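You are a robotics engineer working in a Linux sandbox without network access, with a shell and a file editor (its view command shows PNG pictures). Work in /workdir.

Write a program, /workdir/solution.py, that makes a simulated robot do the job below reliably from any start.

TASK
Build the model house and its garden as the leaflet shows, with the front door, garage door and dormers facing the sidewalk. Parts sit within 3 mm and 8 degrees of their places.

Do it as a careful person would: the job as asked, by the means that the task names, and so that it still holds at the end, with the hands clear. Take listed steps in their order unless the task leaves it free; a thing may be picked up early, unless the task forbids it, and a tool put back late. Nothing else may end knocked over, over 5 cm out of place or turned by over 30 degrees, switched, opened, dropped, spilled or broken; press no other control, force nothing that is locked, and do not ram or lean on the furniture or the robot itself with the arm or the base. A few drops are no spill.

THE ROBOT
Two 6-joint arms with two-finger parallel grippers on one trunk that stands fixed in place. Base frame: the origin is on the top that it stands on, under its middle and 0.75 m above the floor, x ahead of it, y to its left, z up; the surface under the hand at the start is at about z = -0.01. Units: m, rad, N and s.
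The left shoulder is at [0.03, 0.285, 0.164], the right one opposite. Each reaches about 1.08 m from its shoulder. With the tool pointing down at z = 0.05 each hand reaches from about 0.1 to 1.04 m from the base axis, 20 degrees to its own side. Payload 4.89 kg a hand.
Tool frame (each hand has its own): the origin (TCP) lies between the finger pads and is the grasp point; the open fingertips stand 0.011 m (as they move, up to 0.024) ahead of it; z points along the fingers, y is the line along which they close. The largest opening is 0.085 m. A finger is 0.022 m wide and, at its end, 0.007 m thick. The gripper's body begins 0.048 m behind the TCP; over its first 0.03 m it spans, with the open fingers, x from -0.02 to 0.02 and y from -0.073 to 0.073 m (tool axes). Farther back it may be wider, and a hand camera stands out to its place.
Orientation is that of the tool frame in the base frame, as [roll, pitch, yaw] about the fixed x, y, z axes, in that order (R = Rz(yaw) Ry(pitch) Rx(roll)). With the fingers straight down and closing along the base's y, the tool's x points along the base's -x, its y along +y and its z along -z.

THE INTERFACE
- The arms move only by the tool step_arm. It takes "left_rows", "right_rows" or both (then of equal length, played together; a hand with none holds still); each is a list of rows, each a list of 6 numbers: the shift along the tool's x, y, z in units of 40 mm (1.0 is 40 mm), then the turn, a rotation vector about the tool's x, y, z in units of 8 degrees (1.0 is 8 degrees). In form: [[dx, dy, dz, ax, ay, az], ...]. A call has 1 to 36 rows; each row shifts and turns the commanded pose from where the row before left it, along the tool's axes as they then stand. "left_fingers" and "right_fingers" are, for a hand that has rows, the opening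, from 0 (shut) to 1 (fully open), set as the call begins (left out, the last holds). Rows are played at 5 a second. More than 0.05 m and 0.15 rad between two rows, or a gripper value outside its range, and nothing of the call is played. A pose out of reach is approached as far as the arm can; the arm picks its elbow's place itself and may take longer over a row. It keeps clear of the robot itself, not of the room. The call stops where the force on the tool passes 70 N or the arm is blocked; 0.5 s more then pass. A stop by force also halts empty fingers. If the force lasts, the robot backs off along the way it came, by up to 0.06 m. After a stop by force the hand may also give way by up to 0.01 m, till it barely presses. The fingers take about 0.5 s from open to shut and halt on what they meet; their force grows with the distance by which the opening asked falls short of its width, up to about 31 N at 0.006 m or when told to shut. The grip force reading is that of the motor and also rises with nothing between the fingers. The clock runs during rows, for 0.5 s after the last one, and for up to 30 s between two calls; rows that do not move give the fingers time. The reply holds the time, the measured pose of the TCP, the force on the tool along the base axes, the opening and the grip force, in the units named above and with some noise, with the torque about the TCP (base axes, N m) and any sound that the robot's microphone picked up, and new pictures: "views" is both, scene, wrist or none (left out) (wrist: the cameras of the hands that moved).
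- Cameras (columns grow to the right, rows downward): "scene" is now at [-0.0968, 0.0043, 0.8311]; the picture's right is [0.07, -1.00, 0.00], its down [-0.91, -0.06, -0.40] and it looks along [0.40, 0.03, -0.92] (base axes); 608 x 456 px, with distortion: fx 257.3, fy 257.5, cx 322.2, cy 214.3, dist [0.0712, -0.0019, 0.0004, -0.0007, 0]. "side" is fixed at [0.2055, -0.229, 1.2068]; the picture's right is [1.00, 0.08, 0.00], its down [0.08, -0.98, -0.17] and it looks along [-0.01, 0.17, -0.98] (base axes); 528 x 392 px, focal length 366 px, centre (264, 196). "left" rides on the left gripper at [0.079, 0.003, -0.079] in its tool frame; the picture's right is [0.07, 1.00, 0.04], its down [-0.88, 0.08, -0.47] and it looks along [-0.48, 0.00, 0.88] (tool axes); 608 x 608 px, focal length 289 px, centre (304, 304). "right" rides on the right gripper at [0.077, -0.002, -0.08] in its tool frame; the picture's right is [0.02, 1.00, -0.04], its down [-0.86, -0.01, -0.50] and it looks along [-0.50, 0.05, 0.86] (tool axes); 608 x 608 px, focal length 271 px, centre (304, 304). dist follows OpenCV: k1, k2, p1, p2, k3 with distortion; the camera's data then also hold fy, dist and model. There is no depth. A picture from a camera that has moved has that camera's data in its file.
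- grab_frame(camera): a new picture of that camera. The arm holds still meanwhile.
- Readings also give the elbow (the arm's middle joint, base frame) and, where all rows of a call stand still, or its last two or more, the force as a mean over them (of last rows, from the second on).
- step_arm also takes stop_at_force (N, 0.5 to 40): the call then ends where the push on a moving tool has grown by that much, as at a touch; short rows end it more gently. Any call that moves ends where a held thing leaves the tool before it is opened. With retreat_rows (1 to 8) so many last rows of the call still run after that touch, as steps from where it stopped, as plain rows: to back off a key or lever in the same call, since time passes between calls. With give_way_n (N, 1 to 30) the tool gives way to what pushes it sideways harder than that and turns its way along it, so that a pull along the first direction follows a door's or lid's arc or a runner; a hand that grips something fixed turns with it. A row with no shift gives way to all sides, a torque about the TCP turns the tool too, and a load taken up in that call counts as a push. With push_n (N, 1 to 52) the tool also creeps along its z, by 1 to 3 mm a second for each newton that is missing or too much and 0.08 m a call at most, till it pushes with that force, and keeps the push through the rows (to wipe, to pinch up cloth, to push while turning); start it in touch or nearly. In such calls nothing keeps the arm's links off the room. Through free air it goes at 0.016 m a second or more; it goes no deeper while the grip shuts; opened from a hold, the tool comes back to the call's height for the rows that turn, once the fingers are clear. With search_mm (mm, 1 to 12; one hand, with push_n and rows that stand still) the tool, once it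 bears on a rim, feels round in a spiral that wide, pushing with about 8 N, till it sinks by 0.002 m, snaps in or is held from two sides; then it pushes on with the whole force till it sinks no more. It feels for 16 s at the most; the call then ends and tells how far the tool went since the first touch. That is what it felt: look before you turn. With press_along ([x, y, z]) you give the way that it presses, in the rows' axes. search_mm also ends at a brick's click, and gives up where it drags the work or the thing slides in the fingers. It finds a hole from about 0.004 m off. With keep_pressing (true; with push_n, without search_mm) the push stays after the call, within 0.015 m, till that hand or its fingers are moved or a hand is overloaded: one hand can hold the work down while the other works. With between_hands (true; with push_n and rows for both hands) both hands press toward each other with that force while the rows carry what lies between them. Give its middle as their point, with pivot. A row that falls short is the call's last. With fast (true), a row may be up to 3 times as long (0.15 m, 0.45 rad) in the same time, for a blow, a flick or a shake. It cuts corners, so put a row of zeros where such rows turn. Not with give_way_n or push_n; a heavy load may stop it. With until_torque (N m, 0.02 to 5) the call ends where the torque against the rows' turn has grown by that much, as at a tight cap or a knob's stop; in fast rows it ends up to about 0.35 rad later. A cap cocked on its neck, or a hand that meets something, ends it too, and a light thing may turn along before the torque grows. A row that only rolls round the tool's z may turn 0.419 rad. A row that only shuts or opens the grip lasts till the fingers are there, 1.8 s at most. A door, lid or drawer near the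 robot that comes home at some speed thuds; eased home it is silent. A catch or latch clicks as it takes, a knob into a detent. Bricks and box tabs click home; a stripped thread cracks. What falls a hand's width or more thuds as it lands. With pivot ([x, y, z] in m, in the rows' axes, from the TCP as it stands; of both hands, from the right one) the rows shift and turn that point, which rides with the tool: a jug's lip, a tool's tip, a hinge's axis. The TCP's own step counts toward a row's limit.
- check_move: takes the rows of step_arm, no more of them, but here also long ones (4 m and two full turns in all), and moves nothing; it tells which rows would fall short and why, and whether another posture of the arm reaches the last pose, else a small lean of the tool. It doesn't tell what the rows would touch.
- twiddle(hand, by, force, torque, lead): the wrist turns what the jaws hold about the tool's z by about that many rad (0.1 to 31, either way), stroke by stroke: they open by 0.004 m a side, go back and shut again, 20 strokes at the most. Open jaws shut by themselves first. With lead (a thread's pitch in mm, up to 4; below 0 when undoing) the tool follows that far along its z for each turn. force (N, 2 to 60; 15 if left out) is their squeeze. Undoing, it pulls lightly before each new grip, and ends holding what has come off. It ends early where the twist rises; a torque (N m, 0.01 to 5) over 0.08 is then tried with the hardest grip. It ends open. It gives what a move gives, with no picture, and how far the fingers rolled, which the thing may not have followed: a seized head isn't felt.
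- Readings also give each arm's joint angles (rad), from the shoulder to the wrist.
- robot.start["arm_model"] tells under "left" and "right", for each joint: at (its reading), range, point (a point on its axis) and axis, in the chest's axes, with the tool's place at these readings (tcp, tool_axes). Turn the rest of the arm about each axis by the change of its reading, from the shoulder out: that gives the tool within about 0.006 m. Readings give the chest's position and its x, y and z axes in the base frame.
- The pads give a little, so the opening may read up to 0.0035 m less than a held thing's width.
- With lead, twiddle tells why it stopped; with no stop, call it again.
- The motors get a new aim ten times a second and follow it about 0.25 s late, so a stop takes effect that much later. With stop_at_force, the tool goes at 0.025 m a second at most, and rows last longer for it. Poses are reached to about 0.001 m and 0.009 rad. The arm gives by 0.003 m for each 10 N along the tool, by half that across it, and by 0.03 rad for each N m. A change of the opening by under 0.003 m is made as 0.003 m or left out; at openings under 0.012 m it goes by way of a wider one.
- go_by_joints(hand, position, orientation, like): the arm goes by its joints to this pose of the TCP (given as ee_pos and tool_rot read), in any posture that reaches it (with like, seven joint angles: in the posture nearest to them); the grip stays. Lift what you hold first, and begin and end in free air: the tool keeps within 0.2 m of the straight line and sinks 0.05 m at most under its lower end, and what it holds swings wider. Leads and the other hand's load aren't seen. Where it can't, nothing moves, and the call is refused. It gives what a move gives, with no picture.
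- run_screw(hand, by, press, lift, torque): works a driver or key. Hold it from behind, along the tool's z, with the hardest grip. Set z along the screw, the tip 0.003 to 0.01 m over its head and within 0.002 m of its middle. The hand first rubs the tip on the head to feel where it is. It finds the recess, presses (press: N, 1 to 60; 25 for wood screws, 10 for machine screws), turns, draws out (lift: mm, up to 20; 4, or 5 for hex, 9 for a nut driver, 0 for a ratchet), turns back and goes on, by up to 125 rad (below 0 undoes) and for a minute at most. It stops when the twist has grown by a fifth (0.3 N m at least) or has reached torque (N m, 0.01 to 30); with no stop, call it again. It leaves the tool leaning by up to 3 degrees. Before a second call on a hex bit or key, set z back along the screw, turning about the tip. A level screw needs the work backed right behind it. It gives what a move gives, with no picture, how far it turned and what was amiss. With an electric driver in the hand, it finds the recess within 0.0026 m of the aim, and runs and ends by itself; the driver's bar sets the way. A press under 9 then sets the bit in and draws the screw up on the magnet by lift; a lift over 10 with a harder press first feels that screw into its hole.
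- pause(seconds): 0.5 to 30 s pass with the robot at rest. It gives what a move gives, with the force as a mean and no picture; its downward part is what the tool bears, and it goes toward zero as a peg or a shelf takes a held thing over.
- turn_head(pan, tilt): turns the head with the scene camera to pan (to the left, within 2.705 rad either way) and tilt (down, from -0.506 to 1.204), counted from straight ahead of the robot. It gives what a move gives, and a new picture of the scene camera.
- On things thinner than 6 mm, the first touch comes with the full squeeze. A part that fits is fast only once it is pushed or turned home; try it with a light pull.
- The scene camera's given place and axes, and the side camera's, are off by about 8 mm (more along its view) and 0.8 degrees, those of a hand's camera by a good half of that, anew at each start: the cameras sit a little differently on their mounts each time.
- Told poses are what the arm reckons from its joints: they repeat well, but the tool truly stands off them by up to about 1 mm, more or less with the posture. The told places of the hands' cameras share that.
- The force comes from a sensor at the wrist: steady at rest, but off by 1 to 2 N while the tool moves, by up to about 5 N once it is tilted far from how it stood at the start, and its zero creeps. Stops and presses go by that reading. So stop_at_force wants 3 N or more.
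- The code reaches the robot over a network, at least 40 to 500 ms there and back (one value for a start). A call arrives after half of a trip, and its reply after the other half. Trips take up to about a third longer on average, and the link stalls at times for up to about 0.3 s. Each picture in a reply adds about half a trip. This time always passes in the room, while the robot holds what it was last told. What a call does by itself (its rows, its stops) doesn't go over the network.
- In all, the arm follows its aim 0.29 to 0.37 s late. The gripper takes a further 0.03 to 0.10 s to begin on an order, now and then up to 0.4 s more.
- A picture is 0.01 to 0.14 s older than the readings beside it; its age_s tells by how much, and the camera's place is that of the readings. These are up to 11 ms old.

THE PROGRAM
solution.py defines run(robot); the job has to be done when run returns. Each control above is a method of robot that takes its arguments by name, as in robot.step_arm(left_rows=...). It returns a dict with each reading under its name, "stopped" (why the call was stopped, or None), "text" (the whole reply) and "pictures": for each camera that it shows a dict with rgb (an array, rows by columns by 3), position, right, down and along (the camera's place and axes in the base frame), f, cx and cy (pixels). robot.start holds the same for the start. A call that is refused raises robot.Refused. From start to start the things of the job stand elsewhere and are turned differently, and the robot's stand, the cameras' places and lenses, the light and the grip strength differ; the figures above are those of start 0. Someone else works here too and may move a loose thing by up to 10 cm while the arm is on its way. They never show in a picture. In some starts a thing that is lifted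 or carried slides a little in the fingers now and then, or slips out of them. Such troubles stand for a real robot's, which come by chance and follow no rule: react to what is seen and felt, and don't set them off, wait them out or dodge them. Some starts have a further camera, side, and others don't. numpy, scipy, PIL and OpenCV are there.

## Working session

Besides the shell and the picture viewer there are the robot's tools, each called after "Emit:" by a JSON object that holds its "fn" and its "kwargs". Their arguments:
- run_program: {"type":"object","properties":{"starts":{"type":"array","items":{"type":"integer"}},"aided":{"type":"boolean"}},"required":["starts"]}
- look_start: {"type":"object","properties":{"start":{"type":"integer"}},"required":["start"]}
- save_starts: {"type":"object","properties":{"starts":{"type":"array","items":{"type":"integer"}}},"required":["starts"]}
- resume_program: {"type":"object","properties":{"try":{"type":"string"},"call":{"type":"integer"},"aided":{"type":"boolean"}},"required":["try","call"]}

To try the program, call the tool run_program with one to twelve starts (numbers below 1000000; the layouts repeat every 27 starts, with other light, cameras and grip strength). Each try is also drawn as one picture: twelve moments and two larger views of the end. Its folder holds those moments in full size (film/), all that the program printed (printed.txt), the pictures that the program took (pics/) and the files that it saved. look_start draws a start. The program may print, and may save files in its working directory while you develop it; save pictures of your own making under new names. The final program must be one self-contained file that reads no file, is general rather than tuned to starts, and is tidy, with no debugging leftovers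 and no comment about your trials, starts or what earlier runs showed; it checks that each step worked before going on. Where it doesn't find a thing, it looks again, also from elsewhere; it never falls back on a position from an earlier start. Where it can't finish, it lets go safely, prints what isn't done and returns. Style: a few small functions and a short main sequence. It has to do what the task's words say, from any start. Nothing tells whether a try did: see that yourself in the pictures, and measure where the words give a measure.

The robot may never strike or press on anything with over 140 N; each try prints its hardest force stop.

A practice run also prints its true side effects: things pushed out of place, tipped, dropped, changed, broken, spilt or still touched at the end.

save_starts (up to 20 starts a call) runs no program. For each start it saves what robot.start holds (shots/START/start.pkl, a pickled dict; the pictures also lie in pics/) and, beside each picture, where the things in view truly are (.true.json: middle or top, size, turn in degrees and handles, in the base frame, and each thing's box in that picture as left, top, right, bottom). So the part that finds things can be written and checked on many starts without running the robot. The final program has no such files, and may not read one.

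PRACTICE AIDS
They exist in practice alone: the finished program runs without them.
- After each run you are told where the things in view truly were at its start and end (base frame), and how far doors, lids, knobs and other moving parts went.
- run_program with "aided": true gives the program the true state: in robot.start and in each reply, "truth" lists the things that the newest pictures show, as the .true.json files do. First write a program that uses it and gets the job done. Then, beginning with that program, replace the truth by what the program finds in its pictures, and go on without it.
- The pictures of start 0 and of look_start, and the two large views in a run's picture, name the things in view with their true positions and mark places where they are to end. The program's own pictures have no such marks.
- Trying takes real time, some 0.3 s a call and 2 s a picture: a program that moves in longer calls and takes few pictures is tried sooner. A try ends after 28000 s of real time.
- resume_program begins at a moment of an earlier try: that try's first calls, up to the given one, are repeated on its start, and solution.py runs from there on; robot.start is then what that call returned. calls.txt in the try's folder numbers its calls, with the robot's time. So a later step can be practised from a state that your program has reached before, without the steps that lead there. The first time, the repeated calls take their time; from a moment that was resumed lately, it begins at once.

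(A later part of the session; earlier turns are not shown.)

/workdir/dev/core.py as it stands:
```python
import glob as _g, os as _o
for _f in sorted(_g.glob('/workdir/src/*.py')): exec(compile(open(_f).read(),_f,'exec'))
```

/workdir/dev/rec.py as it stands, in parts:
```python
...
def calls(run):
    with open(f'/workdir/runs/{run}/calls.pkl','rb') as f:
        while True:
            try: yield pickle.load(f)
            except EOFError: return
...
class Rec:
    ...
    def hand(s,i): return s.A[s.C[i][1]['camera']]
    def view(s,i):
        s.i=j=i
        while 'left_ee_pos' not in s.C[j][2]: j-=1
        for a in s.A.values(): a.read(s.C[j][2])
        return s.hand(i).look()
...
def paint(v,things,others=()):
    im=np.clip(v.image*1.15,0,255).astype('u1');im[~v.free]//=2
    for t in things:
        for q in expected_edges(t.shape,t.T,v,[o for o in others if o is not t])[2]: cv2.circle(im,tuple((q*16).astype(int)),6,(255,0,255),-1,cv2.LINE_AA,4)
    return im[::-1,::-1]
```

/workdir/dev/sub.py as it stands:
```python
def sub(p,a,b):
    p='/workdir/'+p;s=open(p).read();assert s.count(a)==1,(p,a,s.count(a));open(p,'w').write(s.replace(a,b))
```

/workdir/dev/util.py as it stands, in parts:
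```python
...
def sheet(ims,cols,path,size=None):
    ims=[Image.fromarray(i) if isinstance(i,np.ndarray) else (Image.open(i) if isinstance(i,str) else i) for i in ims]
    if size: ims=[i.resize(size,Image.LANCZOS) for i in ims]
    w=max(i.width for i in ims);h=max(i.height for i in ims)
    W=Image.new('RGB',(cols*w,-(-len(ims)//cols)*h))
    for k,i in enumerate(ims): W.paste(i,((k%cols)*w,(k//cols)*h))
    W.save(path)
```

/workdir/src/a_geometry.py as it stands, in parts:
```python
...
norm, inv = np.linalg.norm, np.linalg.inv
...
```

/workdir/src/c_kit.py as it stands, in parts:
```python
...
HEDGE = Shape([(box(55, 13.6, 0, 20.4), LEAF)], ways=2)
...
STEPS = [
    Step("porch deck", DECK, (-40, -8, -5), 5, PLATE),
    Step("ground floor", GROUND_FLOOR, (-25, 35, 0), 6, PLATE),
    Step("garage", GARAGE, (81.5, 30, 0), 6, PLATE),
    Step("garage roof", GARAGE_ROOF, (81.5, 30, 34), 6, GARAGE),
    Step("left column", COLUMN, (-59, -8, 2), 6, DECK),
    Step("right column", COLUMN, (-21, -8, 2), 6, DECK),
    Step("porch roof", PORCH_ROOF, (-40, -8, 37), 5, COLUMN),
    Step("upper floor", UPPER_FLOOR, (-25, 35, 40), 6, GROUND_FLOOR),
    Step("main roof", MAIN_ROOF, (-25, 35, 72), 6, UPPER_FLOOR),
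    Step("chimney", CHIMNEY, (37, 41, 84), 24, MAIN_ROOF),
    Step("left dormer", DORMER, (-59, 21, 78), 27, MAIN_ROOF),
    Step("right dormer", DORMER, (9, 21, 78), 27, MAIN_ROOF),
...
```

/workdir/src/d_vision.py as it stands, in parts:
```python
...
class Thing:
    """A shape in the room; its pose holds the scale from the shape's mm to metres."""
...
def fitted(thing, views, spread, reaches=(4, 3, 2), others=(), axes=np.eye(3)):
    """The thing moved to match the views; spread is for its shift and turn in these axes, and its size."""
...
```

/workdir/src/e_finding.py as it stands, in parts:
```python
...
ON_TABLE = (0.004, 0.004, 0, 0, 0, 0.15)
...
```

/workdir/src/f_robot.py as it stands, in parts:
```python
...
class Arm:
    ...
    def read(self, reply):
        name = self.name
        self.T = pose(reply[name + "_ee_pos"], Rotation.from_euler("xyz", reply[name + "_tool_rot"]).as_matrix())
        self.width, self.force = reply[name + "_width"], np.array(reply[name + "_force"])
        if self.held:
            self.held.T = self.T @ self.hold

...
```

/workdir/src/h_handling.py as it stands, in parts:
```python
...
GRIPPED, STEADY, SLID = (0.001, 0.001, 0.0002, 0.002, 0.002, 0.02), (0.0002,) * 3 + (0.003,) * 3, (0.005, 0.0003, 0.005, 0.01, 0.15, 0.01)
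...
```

Emit:
{"fn": "run_program", "kwargs": {"starts": [5,8,1,26], "aided": true}}

```text
start 5: the program ran to its end; ended at 1161 s after 397 calls; force stops 0; side effects: none; picture: runs/009_start5/film.png
truly, at the start (base frame, m): brick ground floor middle [0.51, 0.233, 0.021], turned -93.0 degrees; upper floor middle [0.361, 0.161, 0.017], turned -90.0 degrees; main roof middle [0.103, 0.242, 0.016], turned -50.0 degrees; dormer middle [0.118, -0.239, 0.014], turned 145.0 degrees; dormer middle [0.309, -0.307, 0.014], turned -78.0 degrees; chimney middle [0.353, -0.37, 0.017], turned 172.0 degrees; brick garage middle [0.545, -0.564, 0.018], turned 17.0 degrees; garage roof middle [0.401, 0.299, 0.011], turned 22.0 degrees; porch deck middle [0.559, -0.39, 0.005], turned 61.0 degrees; porch roof middle [0.484, 0.389, 0.008], turned -169.0 degrees; porch column middle [0.388, -0.334, 0.018], turned -67.0 degrees; porch column middle [0.268, -0.339, 0.018], turned -16.0 degrees; round model tree middle [0.464, -0.214, 0.03], turned 17.0 degrees; round model tree middle [0.592, -0.499, 0.03], turned 20.0 degrees; model cypress middle [0.206, -0.538, 0.041], turned -70.0 degrees; model hedge middle [0.167, -0.164, 0.009], turned -51.0 degrees
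truly, at the end (base frame, m): brick ground floor middle [0.352, -0.088, 0.039], turned -92.0 degrees; upper floor middle [0.352, -0.088, 0.075], turned -92.0 degrees; main roof middle [0.352, -0.088, 0.106], turned -92.0 degrees; dormer middle [0.338, -0.054, 0.108], turned -92.0 degrees; dormer middle [0.336, -0.122, 0.108], turned -92.0 degrees; chimney middle [0.355, -0.15, 0.125], turned 178.0 degrees; brick garage middle [0.344, -0.194, 0.036], turned -92.0 degrees; garage roof middle [0.345, -0.194, 0.063], turned 88.0 degrees; porch deck middle [0.308, -0.073, 0.019], turned 89.0 degrees; porch roof middle [0.309, -0.073, 0.061], turned 89.0 degrees; porch column middle [0.308, -0.091, 0.036], turned -91.0 degrees; porch column middle [0.309, -0.053, 0.036], turned 89.0 degrees; round model tree middle [0.291, 0.006, 0.036], turned 30.0 degrees; round model tree middle [0.265, -0.244, 0.036], turned 64.0 degrees; model cypress middle [0.381, 0.018, 0.047], turned 58.0 degrees; model hedge middle [0.25, -0.123, 0.022], turned -91.0 degrees
porch deck -4.1; ground floor 0.1; garage 0.1; garage roof 34.5; left column 5.9; right column 5.8; porch roof 42.2; upper floor 40.5; main roof 71.9; chimney 90.0; left dormer 76.0; right dormer 76.2; hedge -6.5; fence -4.9; cypress -12.1; left round tree -12.4; right round tree -11.7;

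start 8: the program ran to its end; ended at 924 s after 326 calls; force stops 0; side effects: model hedge broken; picture: runs/009_start8/film.png
truly, at the start (base frame, m): brick ground floor middle [0.209, 0.359, 0.02], turned -100.0 degrees; upper floor middle [0.642, 0.317, 0.016], turned -129.0 degrees; main roof middle [0.324, 0.347, 0.015], turned 97.0 degrees; dormer middle [0.314, -0.173, 0.013], turned -9.0 degrees; dormer middle [0.5, 0.053, 0.013], turned 101.0 degrees; chimney middle [0.264, -0.168, 0.015], turned 122.0 degrees; brick garage middle [0.501, 0.294, 0.017], turned -171.0 degrees; garage roof middle [0.399, 0.466, 0.01], turned 80.0 degrees; porch deck middle [0.275, -0.45, 0.003], turned 60.0 degrees; porch roof middle [0.18, -0.179, 0.007], turned -52.0 degrees; porch column middle [0.356, -0.227, 0.017], turned -167.0 degrees; porch column middle [0.492, -0.102, 0.017], turned 67.0 degrees; round model tree middle [0.34, -0.379, 0.029], turned 22.0 degrees; round model tree middle [0.521, -0.326, 0.029], turned -124.0 degrees; model cypress middle [0.573, -0.352, 0.04], turned -14.0 degrees; model hedge middle [0.454, -0.477, 0.007], turned -80.0 degrees
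truly, at the end (base frame, m): brick ground floor middle [0.383, 0.066, 0.038], turned -99.0 degrees; upper floor middle [0.382, 0.066, 0.075], turned 81.0 degrees; main roof middle [0.382, 0.066, 0.107], turned -99.0 degrees; dormer middle [0.362, 0.034, 0.109], turned -99.0 degrees; dormer middle [0.373, 0.102, 0.109], turned 81.0 degrees; chimney middle [0.378, 0.002, 0.125], turned 171.0 degrees; brick garage middle [0.36, -0.041, 0.035], turned -99.0 degrees; garage roof middle [0.36, -0.04, 0.063], turned 81.0 degrees; porch deck middle [0.342, 0.088, 0.017], turned 81.0 degrees; porch roof middle [0.342, 0.087, 0.061], turned -99.0 degrees; porch column middle [0.339, 0.069, 0.035], turned 171.0 degrees; porch column middle [0.346, 0.107, 0.035], turned 81.0 degrees; round model tree middle [0.34, -0.379, 0.029], turned 22.0 degrees; round model tree middle [0.521, -0.326, 0.029], turned -124.0 degrees; model cypress middle [0.573, -0.352, 0.04], turned -14.0 degrees; model hedge middle [-9.588, 11.875, -60.733], turned -80.0 degrees
porch deck -4.6; ground floor -0.1; garage 0.3; garage roof 34.2; left column -0.1; right column 0.1; porch roof 35.8; upper floor 40.4; main roof 72.1; chimney 94.7; left dormer 77.0; right dormer 75.8; FAIL hedge the fingers didn't close on it as they should

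start 1: the program ran to its end; ended at 332 s after 113 calls; force stops 0; side effects: none; picture: runs/009_start1/film.png
truly, at the start (base frame, m): brick ground floor middle [0.162, 0.259, 0.021], turned -70.0 degrees; upper floor middle [0.3, 0.295, 0.017], turned -61.0 degrees; main roof middle [0.381, 0.336, 0.016], turned -64.0 degrees; dormer middle [0.389, -0.209, 0.014], turned 47.0 degrees; dormer middle [0.285, -0.28, 0.014], turned 134.0 degrees; chimney middle [0.354, -0.268, 0.016], turned 123.0 degrees; brick garage middle [0.3, 0.536, 0.018], turned 148.0 degrees; garage roof middle [0.263, 0.431, 0.011], turned -23.0 degrees; porch deck middle [0.434, -0.499, 0.005], turned 72.0 degrees; porch roof middle [0.632, -0.258, 0.008], turned 166.0 degrees; porch column middle [0.316, -0.213, 0.018], turned 116.0 degrees; porch column middle [0.381, -0.17, 0.018], turned -154.0 degrees; round model tree middle [0.442, -0.263, 0.03], turned 143.0 degrees; round model tree middle [0.504, -0.481, 0.03], turned 23.0 degrees; model cypress middle [0.571, -0.242, 0.041], turned 8.0 degrees; model hedge middle [0.244, -0.414, 0.009], turned 12.0 degrees
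truly, at the end (base frame, m): brick ground floor middle [0.162, 0.259, 0.021], turned -70.0 degrees; upper floor middle [0.3, 0.295, 0.017], turned -61.0 degrees; main roof middle [0.381, 0.336, 0.016], turned -64.0 degrees; dormer middle [0.389, -0.209, 0.014], turned 47.0 degrees; dormer middle [0.285, -0.28, 0.014], turned 134.0 degrees; chimney middle [0.354, -0.268, 0.016], turned 123.0 degrees; brick garage middle [0.3, 0.536, 0.018], turned 148.0 degrees; garage roof middle [0.263, 0.431, 0.011], turned -23.0 degrees; porch deck middle [0.52, -0.461, 0.005], turned 57.0 degrees; porch roof middle [0.632, -0.258, 0.008], turned 166.0 degrees; porch column middle [0.316, -0.213, 0.018], turned 116.0 degrees; porch column middle [0.381, -0.17, 0.018], turned -154.0 degrees; round model tree middle [0.442, -0.263, 0.03], turned 143.0 degrees; round model tree middle [0.627, -0.5, 0.013], turned 22.0 degrees; model cypress middle [0.571, -0.242, 0.041], turned 8.0 degrees; model hedge middle [0.244, -0.414, 0.009], turned 12.0 degrees
FAIL porch deck stopped in row 9 (right hand): the held thing left the tool; the commanded pose is now the measured one

start 26: the program ran to its end; ended at 902 s after 344 calls; force stops 0; side effects: model hedge is still touched; picture: runs/009_start26/film.png
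truly, at the start (base frame, m): brick ground floor middle [0.031, 0.243, 0.023], turned 139.0 degrees; upper floor middle [0.382, 0.247, 0.019], turned 71.0 degrees; main roof middle [0.272, 0.268, 0.018], turned 82.0 degrees; dormer middle [0.416, -0.331, 0.015], turned -67.0 degrees; dormer middle [0.2, -0.256, 0.015], turned -86.0 degrees; chimney middle [0.374, -0.112, 0.018], turned 29.0 degrees; brick garage middle [0.483, 0.256, 0.02], turned -21.0 degrees; garage roof middle [0.49, 0.404, 0.012], turned 129.0 degrees; porch deck middle [0.375, 0.0, 0.005], turned -86.0 degrees; porch roof middle [0.278, -0.524, 0.009], turned 170.0 degrees; porch column middle [0.09, -0.242, 0.02], turned -58.0 degrees; porch column middle [0.163, -0.268, 0.02], turned -117.0 degrees; round model tree middle [0.244, -0.405, 0.033], turned -170.0 degrees; round model tree middle [0.469, -0.4, 0.033], turned 8.0 degrees; model cypress middle [0.017, -0.196, 0.044], turned 108.0 degrees; model hedge middle [0.268, -0.281, 0.01], turned -92.0 degrees
truly, at the end (base frame, m): brick ground floor middle [0.265, 0.004, 0.042], turned -95.0 degrees; upper floor middle [0.264, 0.004, 0.081], turned -95.0 degrees; main roof middle [0.264, 0.004, 0.114], turned -96.0 degrees; dormer middle [0.147, 0.11, 0.03], turned -5.0 degrees; dormer middle [0.245, -0.031, 0.116], turned -96.0 degrees; chimney middle [0.264, -0.062, 0.134], turned 85.0 degrees; brick garage middle [0.249, -0.109, 0.039], turned -95.0 degrees; garage roof middle [0.248, -0.109, 0.068], turned 85.0 degrees; porch deck middle [0.22, 0.025, 0.02], turned -95.0 degrees; porch roof middle [0.169, 0.026, 0.027], turned 85.0 degrees; porch column middle [0.222, 0.045, 0.039], turned -6.0 degrees; porch column middle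 [0.218, 0.004, 0.039], turned -95.0 degrees; round model tree middle [0.244, -0.405, 0.033], turned -170.0 degrees; round model tree middle [0.469, -0.4, 0.033], turned 8.0 degrees; model cypress middle [0.017, -0.196, 0.044], turned 108.0 degrees; model hedge middle [0.154, -0.024, 0.046], turned -96.0 degrees
porch deck -4.7; ground floor 0.1; garage 1.1; garage roof 33.8; left column -1.6; right column -0.9; porch roof 34.9; upper floor 39.7; main roof 71.7; chimney 89.6; left dormer 102.5; right dormer 75.6; FAIL hedge it doesn't go in
```

```bash
cd /workdir/runs; grep -v '^\[[0-9]*\]   #' 009_start5/log.txt | sed 's/array//g; s/np.float64//g' | python3 -c "
import sys,re
for l in sys.stdin: print(re.sub(r' +',' ',re.sub(r'(\d\.\d\d)\d+',r'\1',l)).replace(',','').rstrip()[:170])" | grep -v 'hold\|aim\|====' ; tail -12 009_start8/log.txt | cut -c1-250
```

```text
[36] scale 0.00 table -0.00 0 [(0.86) (0.84) (0.83) (0.82) (0.82) (0.82) (0.82) (0.81) (0.79) (0.78) (0.76) (0.75) (0.72) (0.7) (0.69) (0.67) (0.66) (0.78)]
[37] hover 0.86 [0.29 0.10 0. ]
[37] gripped 0.53 [ 0.09 -0.53 0.11] 0.03 0.02
[37] seat [ 0.47 0.01 0.08 -0.96 2.07 -0.18 0.15 0.00 0. 0. 0. -0.25]
[37] TOUCH porch deck left 0.91 off [-0.06 0.16 0.90] [ 0.2 0. -0.2]
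[39] hover 0.66 [0.20 1.03 0. ]
[39] gripped 0.64 [-0.03 -0.39 0.19] 0.05 0.05
[39] seat [-0.05 0.94 -0.25 -0.83 0.13 -0.07 -0.01 0.07 0. 0. 0. 1.43]
[39] TOUCH ground floor left 0.14 off [ 0.17 -0.10 0.13] [-1. 1.4 0.6]
[41] hover 0.84 [-0.18 0.07 0. ]
[41] gripped 0.85 [-0.21 -0.30 0.32] 0.05 0.05
[41] seat [ 0.30 0.36 -0.28 -1.53 1.04 -2.89 -0.14 0.05 0. 0. 0. 2.22]
[41] TOUCH garage left 0.09 off [0.17 0.54 0.08] [-0.3 0.2 0.1]
[42] hover 0.44 [-0.28 0.83 0. ]
[42] gripped 0.39 [ 0.26 -0.38 -0.08] 0.05 0.05
[43] seat [ 0.41 0.05 -0.12 1.02 1.86 0.18 -0.28 0.27 0. 0. 0. -3.34]
[43] TOUCH garage roof left 0.53 off [ 0.63 -0.30 0.53 ] [-0.8 1.3 0.1]
[44] hover 0.55 [0.48 0.07 0. ]
[44] gripped 0.13 [0.76 0.02 0.03] 0.01 0.01
[44] seat [ 0.08 0.13 -0.00 -0.30 0.58 0.88 -0.19 0.01 0. 0. 0. -0.51]
[44] TOUCH left column left 3.03 off [-0.19 -0.60 3.02] [-0.5 0.8 0.1]
[45] hover 0.75 [0.20 0.36 0. ]
[45] gripped 0.52 [ 0.08 -0.98 0.01] 0.01 0.01
[45] seat [ 0.14 -0.10 -0.02 -0.92 1.32 -0.54 -0.14 0.04 0. 0. 0. -0.22]
[45] TOUCH right column left 3.5 off [0.31 0.18 3.49] [ 0.1 -0.1 0.3]
[46] seat [ 0.12 -0.05 0.00 -1.28 1.21 -0.12 -0.27 -0.06 0. 0. 0. 0.16]
[46] TOUCH right column left 2.88 off [ 0.29 -0.05 2.87 ] [-0.3 0.2 -0.1]
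[46] hover 0.64 [-0.25 0.69 0. ]
[46] gripped 0.66 [ 0.22 -0.78 0.01] 0.03 0.02
[47] seat [ 0.13 0.99 -0.09 -1.62 1.83 0.80 -0.36 0.03 0. 0. 0. 1.96]
[47] TOUCH porch roof left 1.4 off [ 0.97 -0.07 1.39] [-0.3 0.4 0.3]
[48] hover 0.69 [-0.18 0.77 0. ]
[48] gripped 0.69 [-0.06 -0.64 0.05] 0.05 0.05
[48] seat [-0.31 0.81 -0.20 -0.06 -0.03 0.72 0.18 -0.19 0. 0. 0. -2.99]
[48] TOUCH upper floor left 0.48 off [-0.30 0.38 0.48] [-0.9 1.4 -0.2]
[50] hover 0.85 [0.02 0.37 0. ]
[50] gripped 0.83 [ 0.14 -0.47 0.39 ] 0.05 0.05
[50] seat [ 0.78 0.02 0.03 -0.39 3.09 -0.31 0. 0. 0. 0. 0. 0. ]
[50] TOUCH main roof left -0.15 off [ 0.02 0.52 -0.14] [ 0. -0.5 0. ]
[51] hover 0.82 [-0.05 0.07 0. ]
[51] gripped 0.65 [ 0.05 -0.72 0.02] 0.01 0.01
[52] seat [ 0.07 0.24 0.22 -1.26 -0.13 0.24 0.06 0.27 0. 0. 0. -2.76]
[52] TOUCH chimney left 21.95 off [ 0.67 -0.05 21.89] [ 1.2 -0.9 0.7]
[52] seat [-0.20 0.21 0.08 -1.27 -0.38 0.11 -0.23 0.11 0. 0. 0. -7.99]
[52] TOUCH chimney left 6.02 off [-0.12 -0.07 6.00 ] [-0.2 -0.7 0.4]
[53] hover 0.72 [-0.03 0.22 0. ]
[53] gripped 0.45 [ 0.20 -0.70 0.02] 0.02 0.02
[54] seat [-0.41 0.30 -0.16 -0.04 -0.89 0.33 -0.26 0.15 0. 0. 0. -8.34]
[54] TOUCH left dormer left -2.01 off [-0.37 -0.30 -2.00] [-0.2 1. -0.3]
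[55] hover 0.76 [ 0.09 -0.35 0. ]
[55] gripped 0.63 [0.11 0.43 0.01] 0.02 0.02
[55] seat [ -0.28 0.37 -0.05 -2.20 -0.78 -0.02 -0.05 0.00 0. 0. 0. -11.85]
[55] TOUCH right dormer left 25.25 off [ 0.00 -0.80 25.18] [-0.3 -0.3 -0.3]
[55] seat [ -0.13 0.50 -0.31 -2.06 -0.72 0.38 0.00 -0.00 0. 0. 0. -11.27 ]
[55] TOUCH right dormer left 25.1 off [-0.48 0.00 25.02 ] [-0.2 -0.4 -0.7]
[56] seat [ -0.18 0.46 -0.11 -2.24 -0.58 0.01 0.11 0.00 0. 0. 0. -10.27]
[56] TOUCH right dormer left -1.78 off [-0.15 -0.50 -1.77] [-0.3 -0.4 0.4]
[57] hover 0.74 [-0.10 0.18 0. ]
[57] gripped 0.45 [-0.18 -0.37 0.03] 0.01 0.01
[57] seat [ 0.00 0.39 0.18 0.57 -0.52 -0.19 0.00 0.25 0. 0. 0. 0.94]
[57] TOUCH hedge left -1.54 off [-0.34 -1.15 -1.53 ] [-0.3 0.7 0. ]
[58] hover 0.69 [-0.14 0.34 0. ]
[58] gripped 0.75 [ 0.07 -0.22 0.00 ] 0.00 0.00
[58] seat [ 0.05 0.60 0.05 0.07 -0.02 -0.34 -0.12 0.25 0. 0. 0. 1.52]
[58] TOUCH fence left 0.08 off [ 0.37 -0.06 0.08] [-0.4 1.3 0. ]
[60] hover 0.84 [-0.17 0.01 0. ]
[60] gripped 0.61 [ 0.22 -0.45 -0.13] 0.02 0.02
[60] seat [ 0.87 0.25 -0.40 -1.57 0.21 -2.98 -0.10 0.09 0. 0. 0. 3.23]
[60] TOUCH cypress left -0.13 off [ 0.19 0.33 -0.12] [-0.2 0.1 0.4]
[61] hover 0.91 [-0.21 -0.19 0. ]
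[61] gripped 0.74 [-0.02 -0.38 0.00] 0.03 0.03
[62] seat [ 0.27 -0.12 0.27 -1.54 0.33 -0.75 -0.21 0.20 0. 0. 0. 0.07]
[62] TOUCH left round tree left -0.38 off [ 0.07 -0.00 -0.37] [ 0. -0.1 -0.7]
[62] hover 0.91 [-0.04 0.13 0. ]
[63] gripped 0.72 [0.05 0.17 0.07] 0.03 0.03
[63] seat [-0.19 -0.31 -0.17 0.93 0.89 -0.64 0.32 0.02 0. 0. 0. 0.59]
[63] TOUCH right round tree left 0.25 off [ 0.13 -0.02 0.25] [-0.2 -0.2 0.3]
[94]   #324 grab_frame {'camera': 'right'}
[94] hover 0.8365441270759213 [0.4354 0.0505 0.    ]
[94]   #325 right 13 t 921.5 [0.4541, -0.4766, 0.0292] F [0.3, -0.6, -0.9] w 0.0252  
[94]   #326 right 5 t 923.6 [0.4541, -0.4767, 0.0292] F [0.2, -0.3, -1.0] w 0.0  {'heard': 'crash'}
[94] Traceback (most recent call last):
  File "solution.py", line 1224, in run
    pick_up(scene,arm,part,grip)
    ~~~~~~~^^^^^^^^^^^^^^^^^^^^^
  File "solution.py", line 1126, in pick_up
    raise Setback("the fingers didn't close on it as they should")
<run_path>.Setback: the fingers didn't close on it as they should
```

View /workdir/runs/009_start5/film.png

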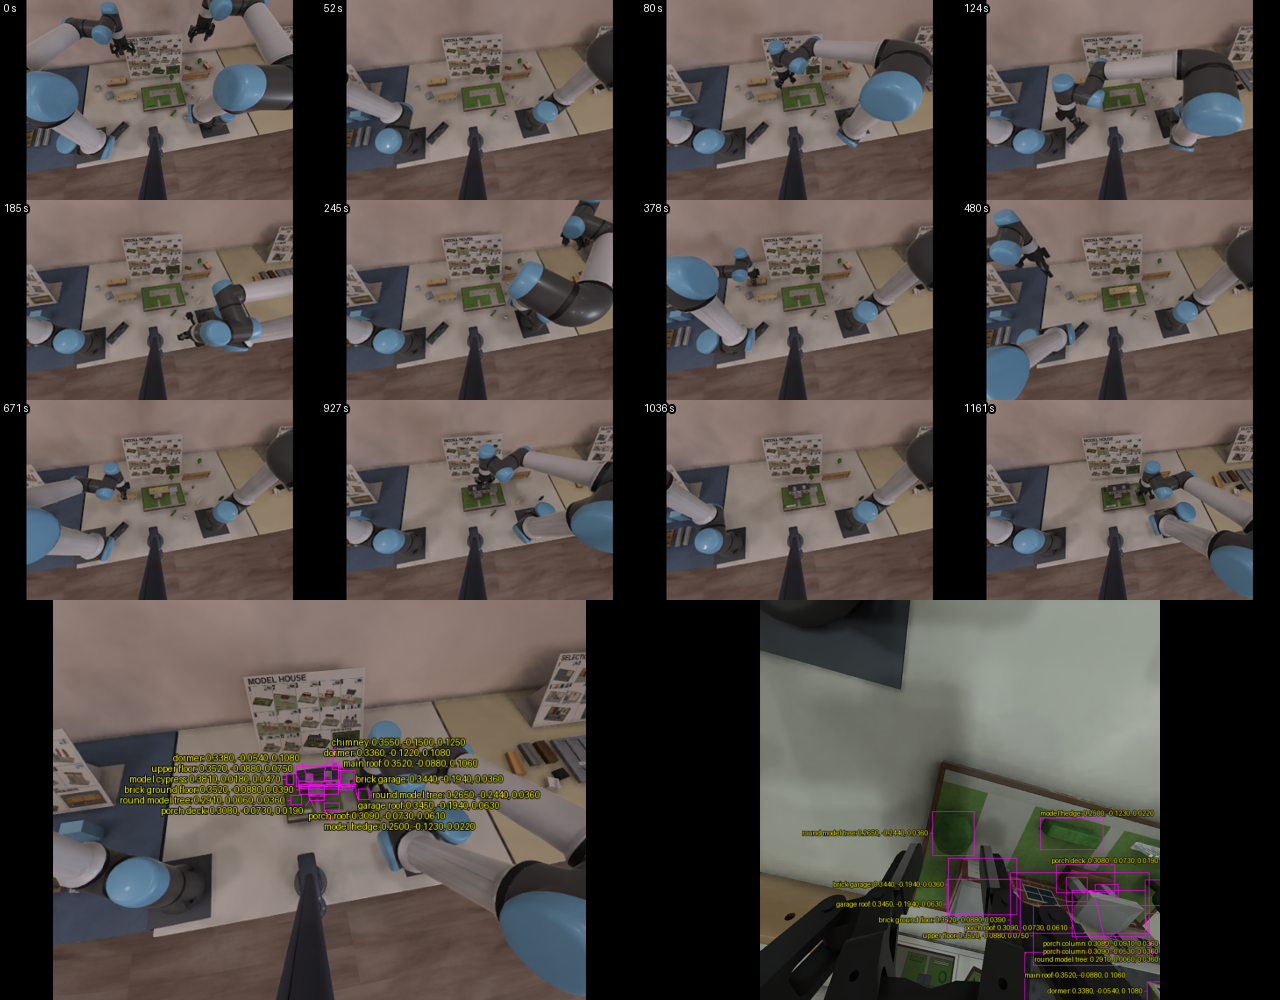

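```bash
cd /workdir/dev; cat > lg.sh <<'E'
#!/bin/bash
# lg.sh run : compact log
sed 's/array//g; s/np.float64//g; s/: the force on the tool changed.*asked/ FORCE/; s/; the commanded pose is now the measured one//' /workdir/runs/$1/log.txt | python3 -c "
import sys,re
for l in sys.stdin:
    if '  #' not in l: l=re.sub(r'(\d\.\d\d)\d+',r'\1',l)
    print(re.sub(r' +',' ',re.sub(r'^\[\d+\] ','',l)).replace(',','').rstrip()[:200])"
E
chmod +x lg.sh; python3 - <<'E'
from rec import *
for run in('009_start5','009_start8','009_start26','009_start1'):
    print(run,[ (round(o[h+'_width']*1e3,1),o[h+'_grip_force']) for n,kw,o in calls(run) for h in('left','right') if kw.get(h+'_fingers')==0])
for n,kw,o in calls('009_start8'): pass
print(o['text'][-300:])
E
./lg.sh 009_start1 | sed -n '/=====/,$p' | head -14; ./lg.sh 009_start26 | sed -n '/===== porch roof/,/===== upper/p;/===== left dormer/,/===== right/p;/===== hedge/,/Traceback/p' | grep -v grab_
```

```text
009_start5 [(30.0, 28.9), (54.0, 28.1), (54.0, 28.3), (59.9, 28.8), (10.7, 28.3), (10.7, 29.0), (30.0, 28.2), (54.0, 28.5), (59.2, 29.0), (15.9, 28.9), (21.8, 28.5), (21.8, 28.5), (14.1, 28.7), (3.0, 24.0), (21.8, 28.6), (34.8, 29.0), (35.2, 28.9)]
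009_start8 [(30.4, 35.8), (55.2, 35.6), (55.2, 36.1), (61.1, 35.6), (11.1, 35.6), (11.1, 35.5), (30.4, 35.9), (55.2, 35.7), (60.1, 35.3), (16.4, 35.8), (22.5, 36.0), (22.5, 36.0), (0.0, 25.9)]
009_start26 [(31.8, 35.8), (58.1, 35.7), (58.1, 35.3), (64.4, 35.3), (11.5, 35.6), (11.5, 35.5), (31.8, 35.9), (58.1, 35.3), (63.3, 35.7), (16.6, 35.4), (23.7, 35.8), (23.7, 36.0), (14.8, 35.3)]
009_start1 [(29.7, 22.0)]
es: [-0.49, 0.099, 0.0, 2.407, 2.505, 1.566, 0.911]
right_elbow: [0.1, -0.434, 0.587]
right joints allow a turn about the tool's z of: [2.094, -3.84]
chest position: [-0.0001, 0.0001, 0.1641]
chest axes: [[1.0, 0.0, 0.0], [0.0, 1.0, 0.0], [0.0, 0.0, 1.0]]
head pan, tilt: [-0.009, 1.059]
heard: crash
===== porch deck
 #106 right 36 t 317.9 [0.4349 -0.499 0.1659] F [-0.5 0.1 0.6] w 0.0416
 #107 right 6 t 320.1 [0.4363 -0.4984 0.0519] F [0.0 -0.3 1.0] w 0.0416
 #108 grab_frame {'camera': 'right'}
hover 0.84 [0.62 0.25 0. ]
 #109 right 11 t 324.0 [0.4349 -0.4995 0.0298] F [-0.4 -0.2 0.7] w 0.0416
 #110 right 5 t 326.2 [0.4349 -0.4995 0.0299] F [-0.3 0.1 0.9] w 0.0297
 #111 grab_frame {'camera': 'right'}
gripped 0.76 [0.08 0.14 0.15 ] 0.02 0.02
 #112 right 4 t 328.6 [0.435 -0.4995 0.05] F [-0.5 0.1 0.1] w 0.0297
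 #113 right 36 t 331.7 [0.4602 -0.4406 0.1124] F [-0.1 0.2 0.3] w 0.0 stopped in row 9 (right hand): the held thing left the tool {'stopped in row 9 (right hand)': 'the held thing left the tool; the c
Traceback (most recent call last):
 File "solution.py" line 1225 in run
 left=put_in(scenearmstepseat)
===== porch roof
 #214 left 36 t 562.1 [0.148 0.8818 0.3528] F [0.3 -0.3 -0.1] w 0.0178
 #215 left 17 t 567.2 [-0.307 0.7304 0.3525] F [-0.2 0.1 -0.5] w 0.0178
 #216 right 36 t 575.4 [0.2841 -0.5247 0.0598] F [-0.5 -0.1 0.7] w 0.0444
 #217 right 1 t 576.4 [0.2841 -0.5248 0.0599] F [-0.4 -0.1 0.7] w 0.0444
hover 0.61 [-0.06 -0.50 0. ]
 #219 right 12 t 579.9 [0.2848 -0.5258 0.0332] F [-0.4 -0.2 0.0] w 0.0444
 #220 right 5 t 581.8 [0.2848 -0.5258 0.0333] F [-0.3 -0.1 0.3] w 0.0318
gripped 0.38 [ 0.09 0.61 -0.06] 0.03 0.03
 #222 right 4 t 583.6 [0.2846 -0.5258 0.0483] F [0.1 -0.4 -0.7] w 0.0318
 #223 right 36 t 591.9 [0.2891 -0.0402 0.1156] F [-0.1 0.1 -0.6] w 0.0318
 #224 right 10 t 594.6 [0.2219 0.0191 0.1157] F [0.3 -0.6 -0.8] w 0.0318
 #225 right 7 t 596.8 [0.2213 0.0195 0.1095] F [-0.2 -0.3 -0.1] w 0.0318
hold ((0.87) ([-0.10 0.01 -0.07]) ([0.02 0.01 0.00])) ((0.87) ([-0.13 0.02 -0.07]) ([0.15 0.04 0.03]))
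seat [-0.84 -0.26 -0.07 1.38 -2.98 -0.65 -0.81 0.18 0. 0. 0. -4.68 ]
aim [ -2.37 -1.04 -20.49] [-0.14 0.00 -0.44]
 #227 right 10 t 599.9 [0.2182 0.0183 0.0965] F [-0.5 0.0 -0.6] w 0.0318
 #228 right 22 t 602.9 [0.2183 0.0184 0.0903] F [0.1 -0.1 0.9] w 0.0318 stopped in row 12 (right hand) FORCE; the commanded pose now lies on the row's line as far along as the tool got"}
TOUCH porch roof left 0.82 off [-0.54 -0.23 0.87] [ 0.1 -0.1 0.9]
 #229 right 5 t 604.8 [0.2183 0.0184 0.0902] F [0.1 -0.1 -0.3] w 0.0381
 #230 right 5 t 606.6 [0.2183 0.0178 0.1148] F [-0.2 0.0 -1.0] w 0.0381
 #231 right 3 t 608.0 [0.2184 0.0178 0.1148] F [-0.4 0.1 -1.1] w 0.0381
===== upper floor
===== left dormer
 #288 right 21 t 764.5 [0.4049 -0.3355 0.063] F [-0.5 -0.6 0.3] w 0.0355
hover 0.72 [ 0.22 0.15 -0. ]
 #290 right 11 t 767.7 [0.4063 -0.335 0.0429] F [-0.3 -0.7 -0.3] w 0.0355
 #291 right 5 t 769.7 [0.4063 -0.335 0.0429] F [-0.2 -0.9 -0.2] w 0.0237
gripped 0.43 [-0.30 0.24 0.09] 0.02 0.02
 #293 right 4 t 771.5 [0.4058 -0.3349 0.0619] F [-0.4 -0.2 -0.8] w 0.0237
 #294 right 23 t 777.0 [0.2425 0.0437 0.1951] F [1.0 -1.2 -0.7] w 0.0237
 #295 right 6 t 779.0 [0.2413 0.0438 0.1912] F [0.4 -0.8 -0.4] w 0.0237
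hold ((0.59) ([-0.01 0.02 0.00]) ([-0.00  -0.01 -0.00])) ((0.6) ([-0.14 0.03 0.12]) ([-0.03 -0.17 -0.05]))
seat [-0.15 0.23 -0.32 -0.31 -0.86 -0.87 -0.11 0.46 0. 0. 0. -1.71]
aim [ -0.01 0.22 -45.52] [ 0.09 -0.06 -0.14]
 #297 right 10 t 782.1 [0.2417 0.0439 0.1766] F [-0.1 -0.6 -0.5] w 0.0237
 #298 right 36 t 784.4 [0.2412 0.044 0.1728] F [-0.1 -1.0 -0.1] w 0.0237 stopped in row 9 (right hand) FORCE; the commanded pose now lies on the row's line as far along as the tool got"}
TOUCH left dormer left 25.09 off [-0.16 0.21 26.88] [-0.1 -1. -0.1]
 #299 right 12 t 787.6 [0.2413 0.0441 0.1782] F [0.0 -1.1 0.0] w 0.0237
hold ((0.61) ([ 0.00 -0.00 0.02 ]) ([-0.00 -0.00 -0.00])) ((0.62) ([-0.15 -0.00 0.20]) ([-0.04 0.02 -0.02]))
seat [-0.11 0.00 -0.09 -0.51 -0.24 -0.86 -0.12 0.39 0. 0. 0. -3.21]
aim [ 0.03 -0.34 -32.21 ] [ 0.10 -0.03 -0.24]
 #301 right 6 t 789.9 [0.2413 0.0431 0.1768] F [-0.2 -0.9 -0.1] w 0.0237
 #302 right 36 t 792.4 [0.2406 0.043 0.1723] F [-0.8 -0.4 0.0] w 0.0237 stopped in row 9 (right hand) FORCE; the commanded pose now lies on the row's line as far along as the tool got"}
TOUCH left dormer left 24.45 off [-0.79 -0.51 26.19] [-0.8 -0.4 0. ]
 #303 right 5 t 794.3 [0.2407 0.0429 0.1723] F [-0.7 -0.9 0.1] w 0.0296
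 #304 right 5 t 796.1 [0.2407 0.0431 0.1973] F [0.6 -0.4 -0.7] w 0.0296
 #305 right 3 t 797.5 [0.2407 0.0431 0.1972] F [-0.1 -0.6 -0.7] w 0.0296
===== right dormer
===== hedge
 #325 left 32 t 864.3 [0.2679 -0.2794 0.0608] F [0.3 0.1 0.0] w 0.0263
hover 0.69 [-0.14 -0.74 0. ]
 #327 left 13 t 867.9 [0.268 -0.281 0.0309] F [0.5 0.2 0.0] w 0.0263
 #328 left 5 t 869.8 [0.2679 -0.281 0.0309] F [0.2 0.3 0.0] w 0.0148
gripped 0.39 [-0.32 0.36 -0.03] 0.01 0.01
 #330 left 4 t 871.6 [0.2677 -0.2807 0.0456] F [0.1 -0.1 -0.9] w 0.0148
 #331 left 19 t 876.4 [0.1534 -0.024 0.0744] F [0.0 0.0 -0.2] w 0.0148
 #332 left 6 t 878.4 [0.1536 -0.0253 0.07] F [0.1 0.5 0.5] w 0.0148
hold ((0.53) ([ 0.01 0.00 -0.01]) ([ 0.00 -0.00 -0.01 ])) ((0.53) ([-0.29 0.00 1.07 ]) ([-0.05 -2.78 -0.05]))
seat [-0.16 -0.24 0.45 -0.03 -0.53 -0.86 0.23 -0.17 0. 0. 0. 0.54 ]
aim [ -0.29 0.15 -24.66] [ 0.13 -0.22 -0.19]
 #334 left 11 t 881.2 [0.1524 -0.0253 0.0617] F [-0.1 -0.4 1.4] w 0.0148 stopped in row 9 (left hand) FORCE; the commanded pose now lies on the row's line as far along as the tool got"}
TOUCH hedge left 15.44 off [-0.95 -0.28 16.53] [-0.1 -0.4 1.4]
 #335 left 12 t 884.4 [0.1529 -0.0253 0.0666] F [-0.1 0.8 -0.5] w 0.0148
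hold ((0.53) ([ 0.01 0.00 -0.01]) ([-0.00  -0.00 -0.00])) ((0.54) ([-0.23 0.00 0.94]) ([-0.08 -2.54 -0.06]))
seat [-0.15 -0.16 0.35 -0.12 -0.16 -1.03 0.26 -0.21 0. 0. 0. 0.78]
aim [ 0.17 0.36 -21.27 ] [ 0.12 -0.20 0.30]
 #337 left 10 t 887.0 [0.1531 -0.0242 0.0619] F [0.4 0.7 0.7] w 0.0148 stopped in row 8 (left hand) FORCE; the commanded pose now lies on the row's line as far along as the tool got"}
TOUCH hedge left 15.73 off [-0.24 0.81 16.85] [0.4 0.7 0.7]
 #338 left 12 t 890.1 [0.153 -0.0244 0.0668] F [0.2 -0.1 -0.6] w 0.0148
hold ((0.57) ([ 0.01 0.00 -0.02]) ([-0.00 -0.00 -0.00])) ((0.59) ([-0.17 0.00 0.81 ]) ([-0.06 -2.32 -0.05]))
seat [-0.41 0.10 0.43 0.21 -0.25 -1.70 0.23 -0.21 0. 0. 0. 1.09]
aim [ 0.17 -0.55 -21.29] [-0.33 0.31 -0.20 ]
 #340 left 10 t 892.7 [0.1529 -0.0254 0.0614] F [0.7 -0.3 0.5] w 0.0148 stopped in row 8 (left hand) FORCE; the commanded pose now lies on the row's line as far along as the tool got"}
TOUCH hedge left 15.23 off [-0.10 -0.65 16.31] [ 0.7 -0.3 0.5]
 #341 left 12 t 895.9 [0.1527 -0.0254 0.0668] F [0.4 0.0 -0.4] w 0.0148
hold ((0.52) ([ 0.00  0.00 -0.01]) ([-0.00  -0.00 -0.00 ])) ((0.53) ([-0.21 0.00 0.89]) ([-0.05  -2.38 -0.04]))
seat [-0.31 -0.02 0.49 -0.08 0.07 -1.34 0.25 -0.25 0. 0. 0. 0.99]
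aim [ 0.27 0.32 -21.36] [ 0.14 -0.19 -0.21]
 #343 left 10 t 898.4 [0.1538 -0.0244 0.0619] F [0.2 -0.4 1.1] w 0.0148 stopped in row 8 (left hand) FORCE; the commanded pose now lies on the row's line as far along as the tool got"}
TOUCH hedge left 15.63 off [ 0.68 0.54 16.74] [ 0.2 -0.4 1.1]
 #344 left 12 t 901.6 [0.1538 -0.0245 0.0673] F [0.2 -0.3 -0.1] w 0.0148
Traceback (most recent call last):
```

```bash
cd /workdir/dev; cat > tl.py <<'E'
"""tl.py run [name]: truth timeline (changes)"""
from rec import *
last={};n=0
for name,kw,o in calls(sys.argv[1]):
    n+=name not in('start','state')
    for t in o.get('truth',[]):
        if len(sys.argv)>2 and not any(a in t['name'] for a in sys.argv[2:]): continue
        L=last.setdefault(t['name'],[]);c=np.array(t['centre'])
        if all(norm(c-p)>.0025 or abs(t['tilt']-q)>2 for p,q in L):
            if n>100 or len(L)>=1+(t['name'] in('dormer','porch column','round model tree')): print(n,t['name'],c,t['yaw'],t['tilt'])
            L.append((c,t['tilt']))
E
python3 tl.py 009_start26 'porch roof' dormer; python3 tl.py 009_start1; python3 - <<'E'
from rec import *
C=list(calls('009_start1'));n,kw,o=C[-1];print(np.array(kw['right_rows'])[:12]);print(o['text'][-200:],o['right_tool_rot'],C[-2][2]['right_tool_rot'])
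E
ls ../runs/009_start1/film
```

```text
222 porch roof [ 0.278 -0.524  0.024] 170.0 0
223 porch roof [ 0.291 -0.036  0.091] 53.0 5
224 porch roof [0.223 0.025 0.091] 84.0 0
225 porch roof [0.222 0.026 0.085] 85.0 0
227 porch roof [0.219 0.024 0.072] 84.0 0
228 porch roof [0.219 0.025 0.066] 84.0 0
293 dormer [ 0.416 -0.33   0.034] -67.0 0
294 dormer [0.254 0.042 0.168] -95.0 0
295 dormer [0.253 0.042 0.164] -95.0 0
297 dormer [0.253 0.042 0.149] -95.0 0
298 dormer [0.253 0.042 0.145] -95.0 0
303 dormer [0.147 0.11  0.03 ] -5.0 91
303 porch roof [0.168 0.025 0.027] 85.0 157
315 dormer [ 0.201 -0.255  0.031] -87.0 0
316 dormer [ 0.245 -0.03   0.183] -95.0 0
317 dormer [ 0.246 -0.03   0.179] -96.0 0
319 dormer [ 0.246 -0.031  0.15 ] -96.0 0
320 dormer [ 0.245 -0.031  0.116] -96.0 0
112 porch deck [ 0.434 -0.499  0.024] 72.0 0
113 porch deck [ 0.52  -0.461  0.005] 57.0 180
113 round model tree [ 0.594 -0.497  0.03 ] 161.0 141
[[ 0.001 -0.001 -0.196  0.     0.     0.   ]
 [ 0.004 -0.002 -0.589 -0.    -0.     0.   ]
 [ 0.004 -0.002 -0.589  0.    -0.     0.   ]
 [ 0.001 -0.001 -0.196  0.    -0.     0.   ]
 [ 0.119  0.021  0.001  0.    -0.001 -0.245]
 [ 0.358  0.067  0.002  0.001 -0.003 -0.736]
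 [ 0.477  0.118  0.003  0.002 -0.004 -0.98 ]
 [ 0.471  0.16   0.003  0.002 -0.004 -0.979]
 [ 0.462  0.202  0.003  0.002 -0.003 -0.978]
 [ 0.449  0.244  0.003  0.003 -0.003 -0.977]
 [ 0.432  0.284  0.002  0.003 -0.003 -0.976]
 [ 0.411  0.324  0.002  0.003 -0.003 -0.975]]
]
chest axes: [[1.0, 0.0, 0.0], [0.0, 1.0, 0.0], [0.0, 0.0, 1.0]]
head pan, tilt: [0.047, 1.068]
stopped in row 9 (right hand): the held thing left the tool; the commanded pose is now the measured one [-3.141, -0.004, 1.697] [-3.138, -0.007, 1.25]
00_0s.png
01_21s.png
02_45s.png
03_66s.png
04_90s.png
05_106s.png
06_134s.png
07_161s.png
08_205s.png
09_233s.png
10_287s.png
11_332s.png
```

```bash
cd /workdir/dev
python3 - <<'E'
from sub import sub
s=open('../src/c_kit.py').read()
for a,b in(('(-40, -8, -5), 5','(-40, -8, -4), 4'),('-8, 2), 6','-8, 0), 9'),('-8, 37), 5','-8, 35), 5'),('41, 84), 24','41, 90), 18'),('21, 78), 27','21, 76), 28')): assert a in s;s=s.replace(a,b)
open('../src/c_kit.py','w').write(s)
E
for r in 8 26; do ./lg.sh 009_start$r | grep 'TOUCH' | cut -c7-70 | sed 's/\] \[.*//' > /tmp/t$r; done; paste /tmp/t8 /tmp/t26 | column -t -s$'\t'
cat > rep.py <<'E'
"""replay of a recorded build"""
from rec import *
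core.say=lambda *a:0
class Rep(Rec):
    def __init__(s,run):
        super().__init__(run);s.states=[i for i,c in enumerate(s.C) if c[0]=='state']
    def load(s,k):
        i=s.states[k];d=s.C[i][1];sc=s.scene
        sc.fixed,sc.built,sc.loose=[[Thing(getattr(core,n),T) for n,T in g] for g in d['things']]
        sc.table,sc.scale,sc.top,sc.unknown=d['table'],d['scale'],d['top'],0
        for a,l,w in zip(sc.arms,d['lens'],d['white']): a.lens,a.white,a.slack,a.held=l,w,0,None
        end=(s.states+[1e9])[k+1]
        return d,[p for p in s.pics if i<p<end]
E
cat > q.py <<'E'
from rep import *
r=Rep('009_start5');ims=[]
for k in (0,1,3,4,6,7,8,9,10,11,12,15):
    d,P=r.load(k);sc=r.scene;st=STEPS[k];t=Thing(st.shape,d['part'])
    t=fitted(t,[r.view(P[0])],ON_TABLE);v=r.view(P[1]);t=fitted(t,[v],GRIPPED);a=r.hand(P[1]);hold=inv(a.T)@t.T
    v=r.view(P[2]);t.T=a.T@hold
    ims.append(paint(v,[t]+sc.built,[t]+sc.built)[100:500,104:504])
sheet(ims,4,'../view/a.png')
E
python3 q.py
```

```text
bash: column: command not found
```

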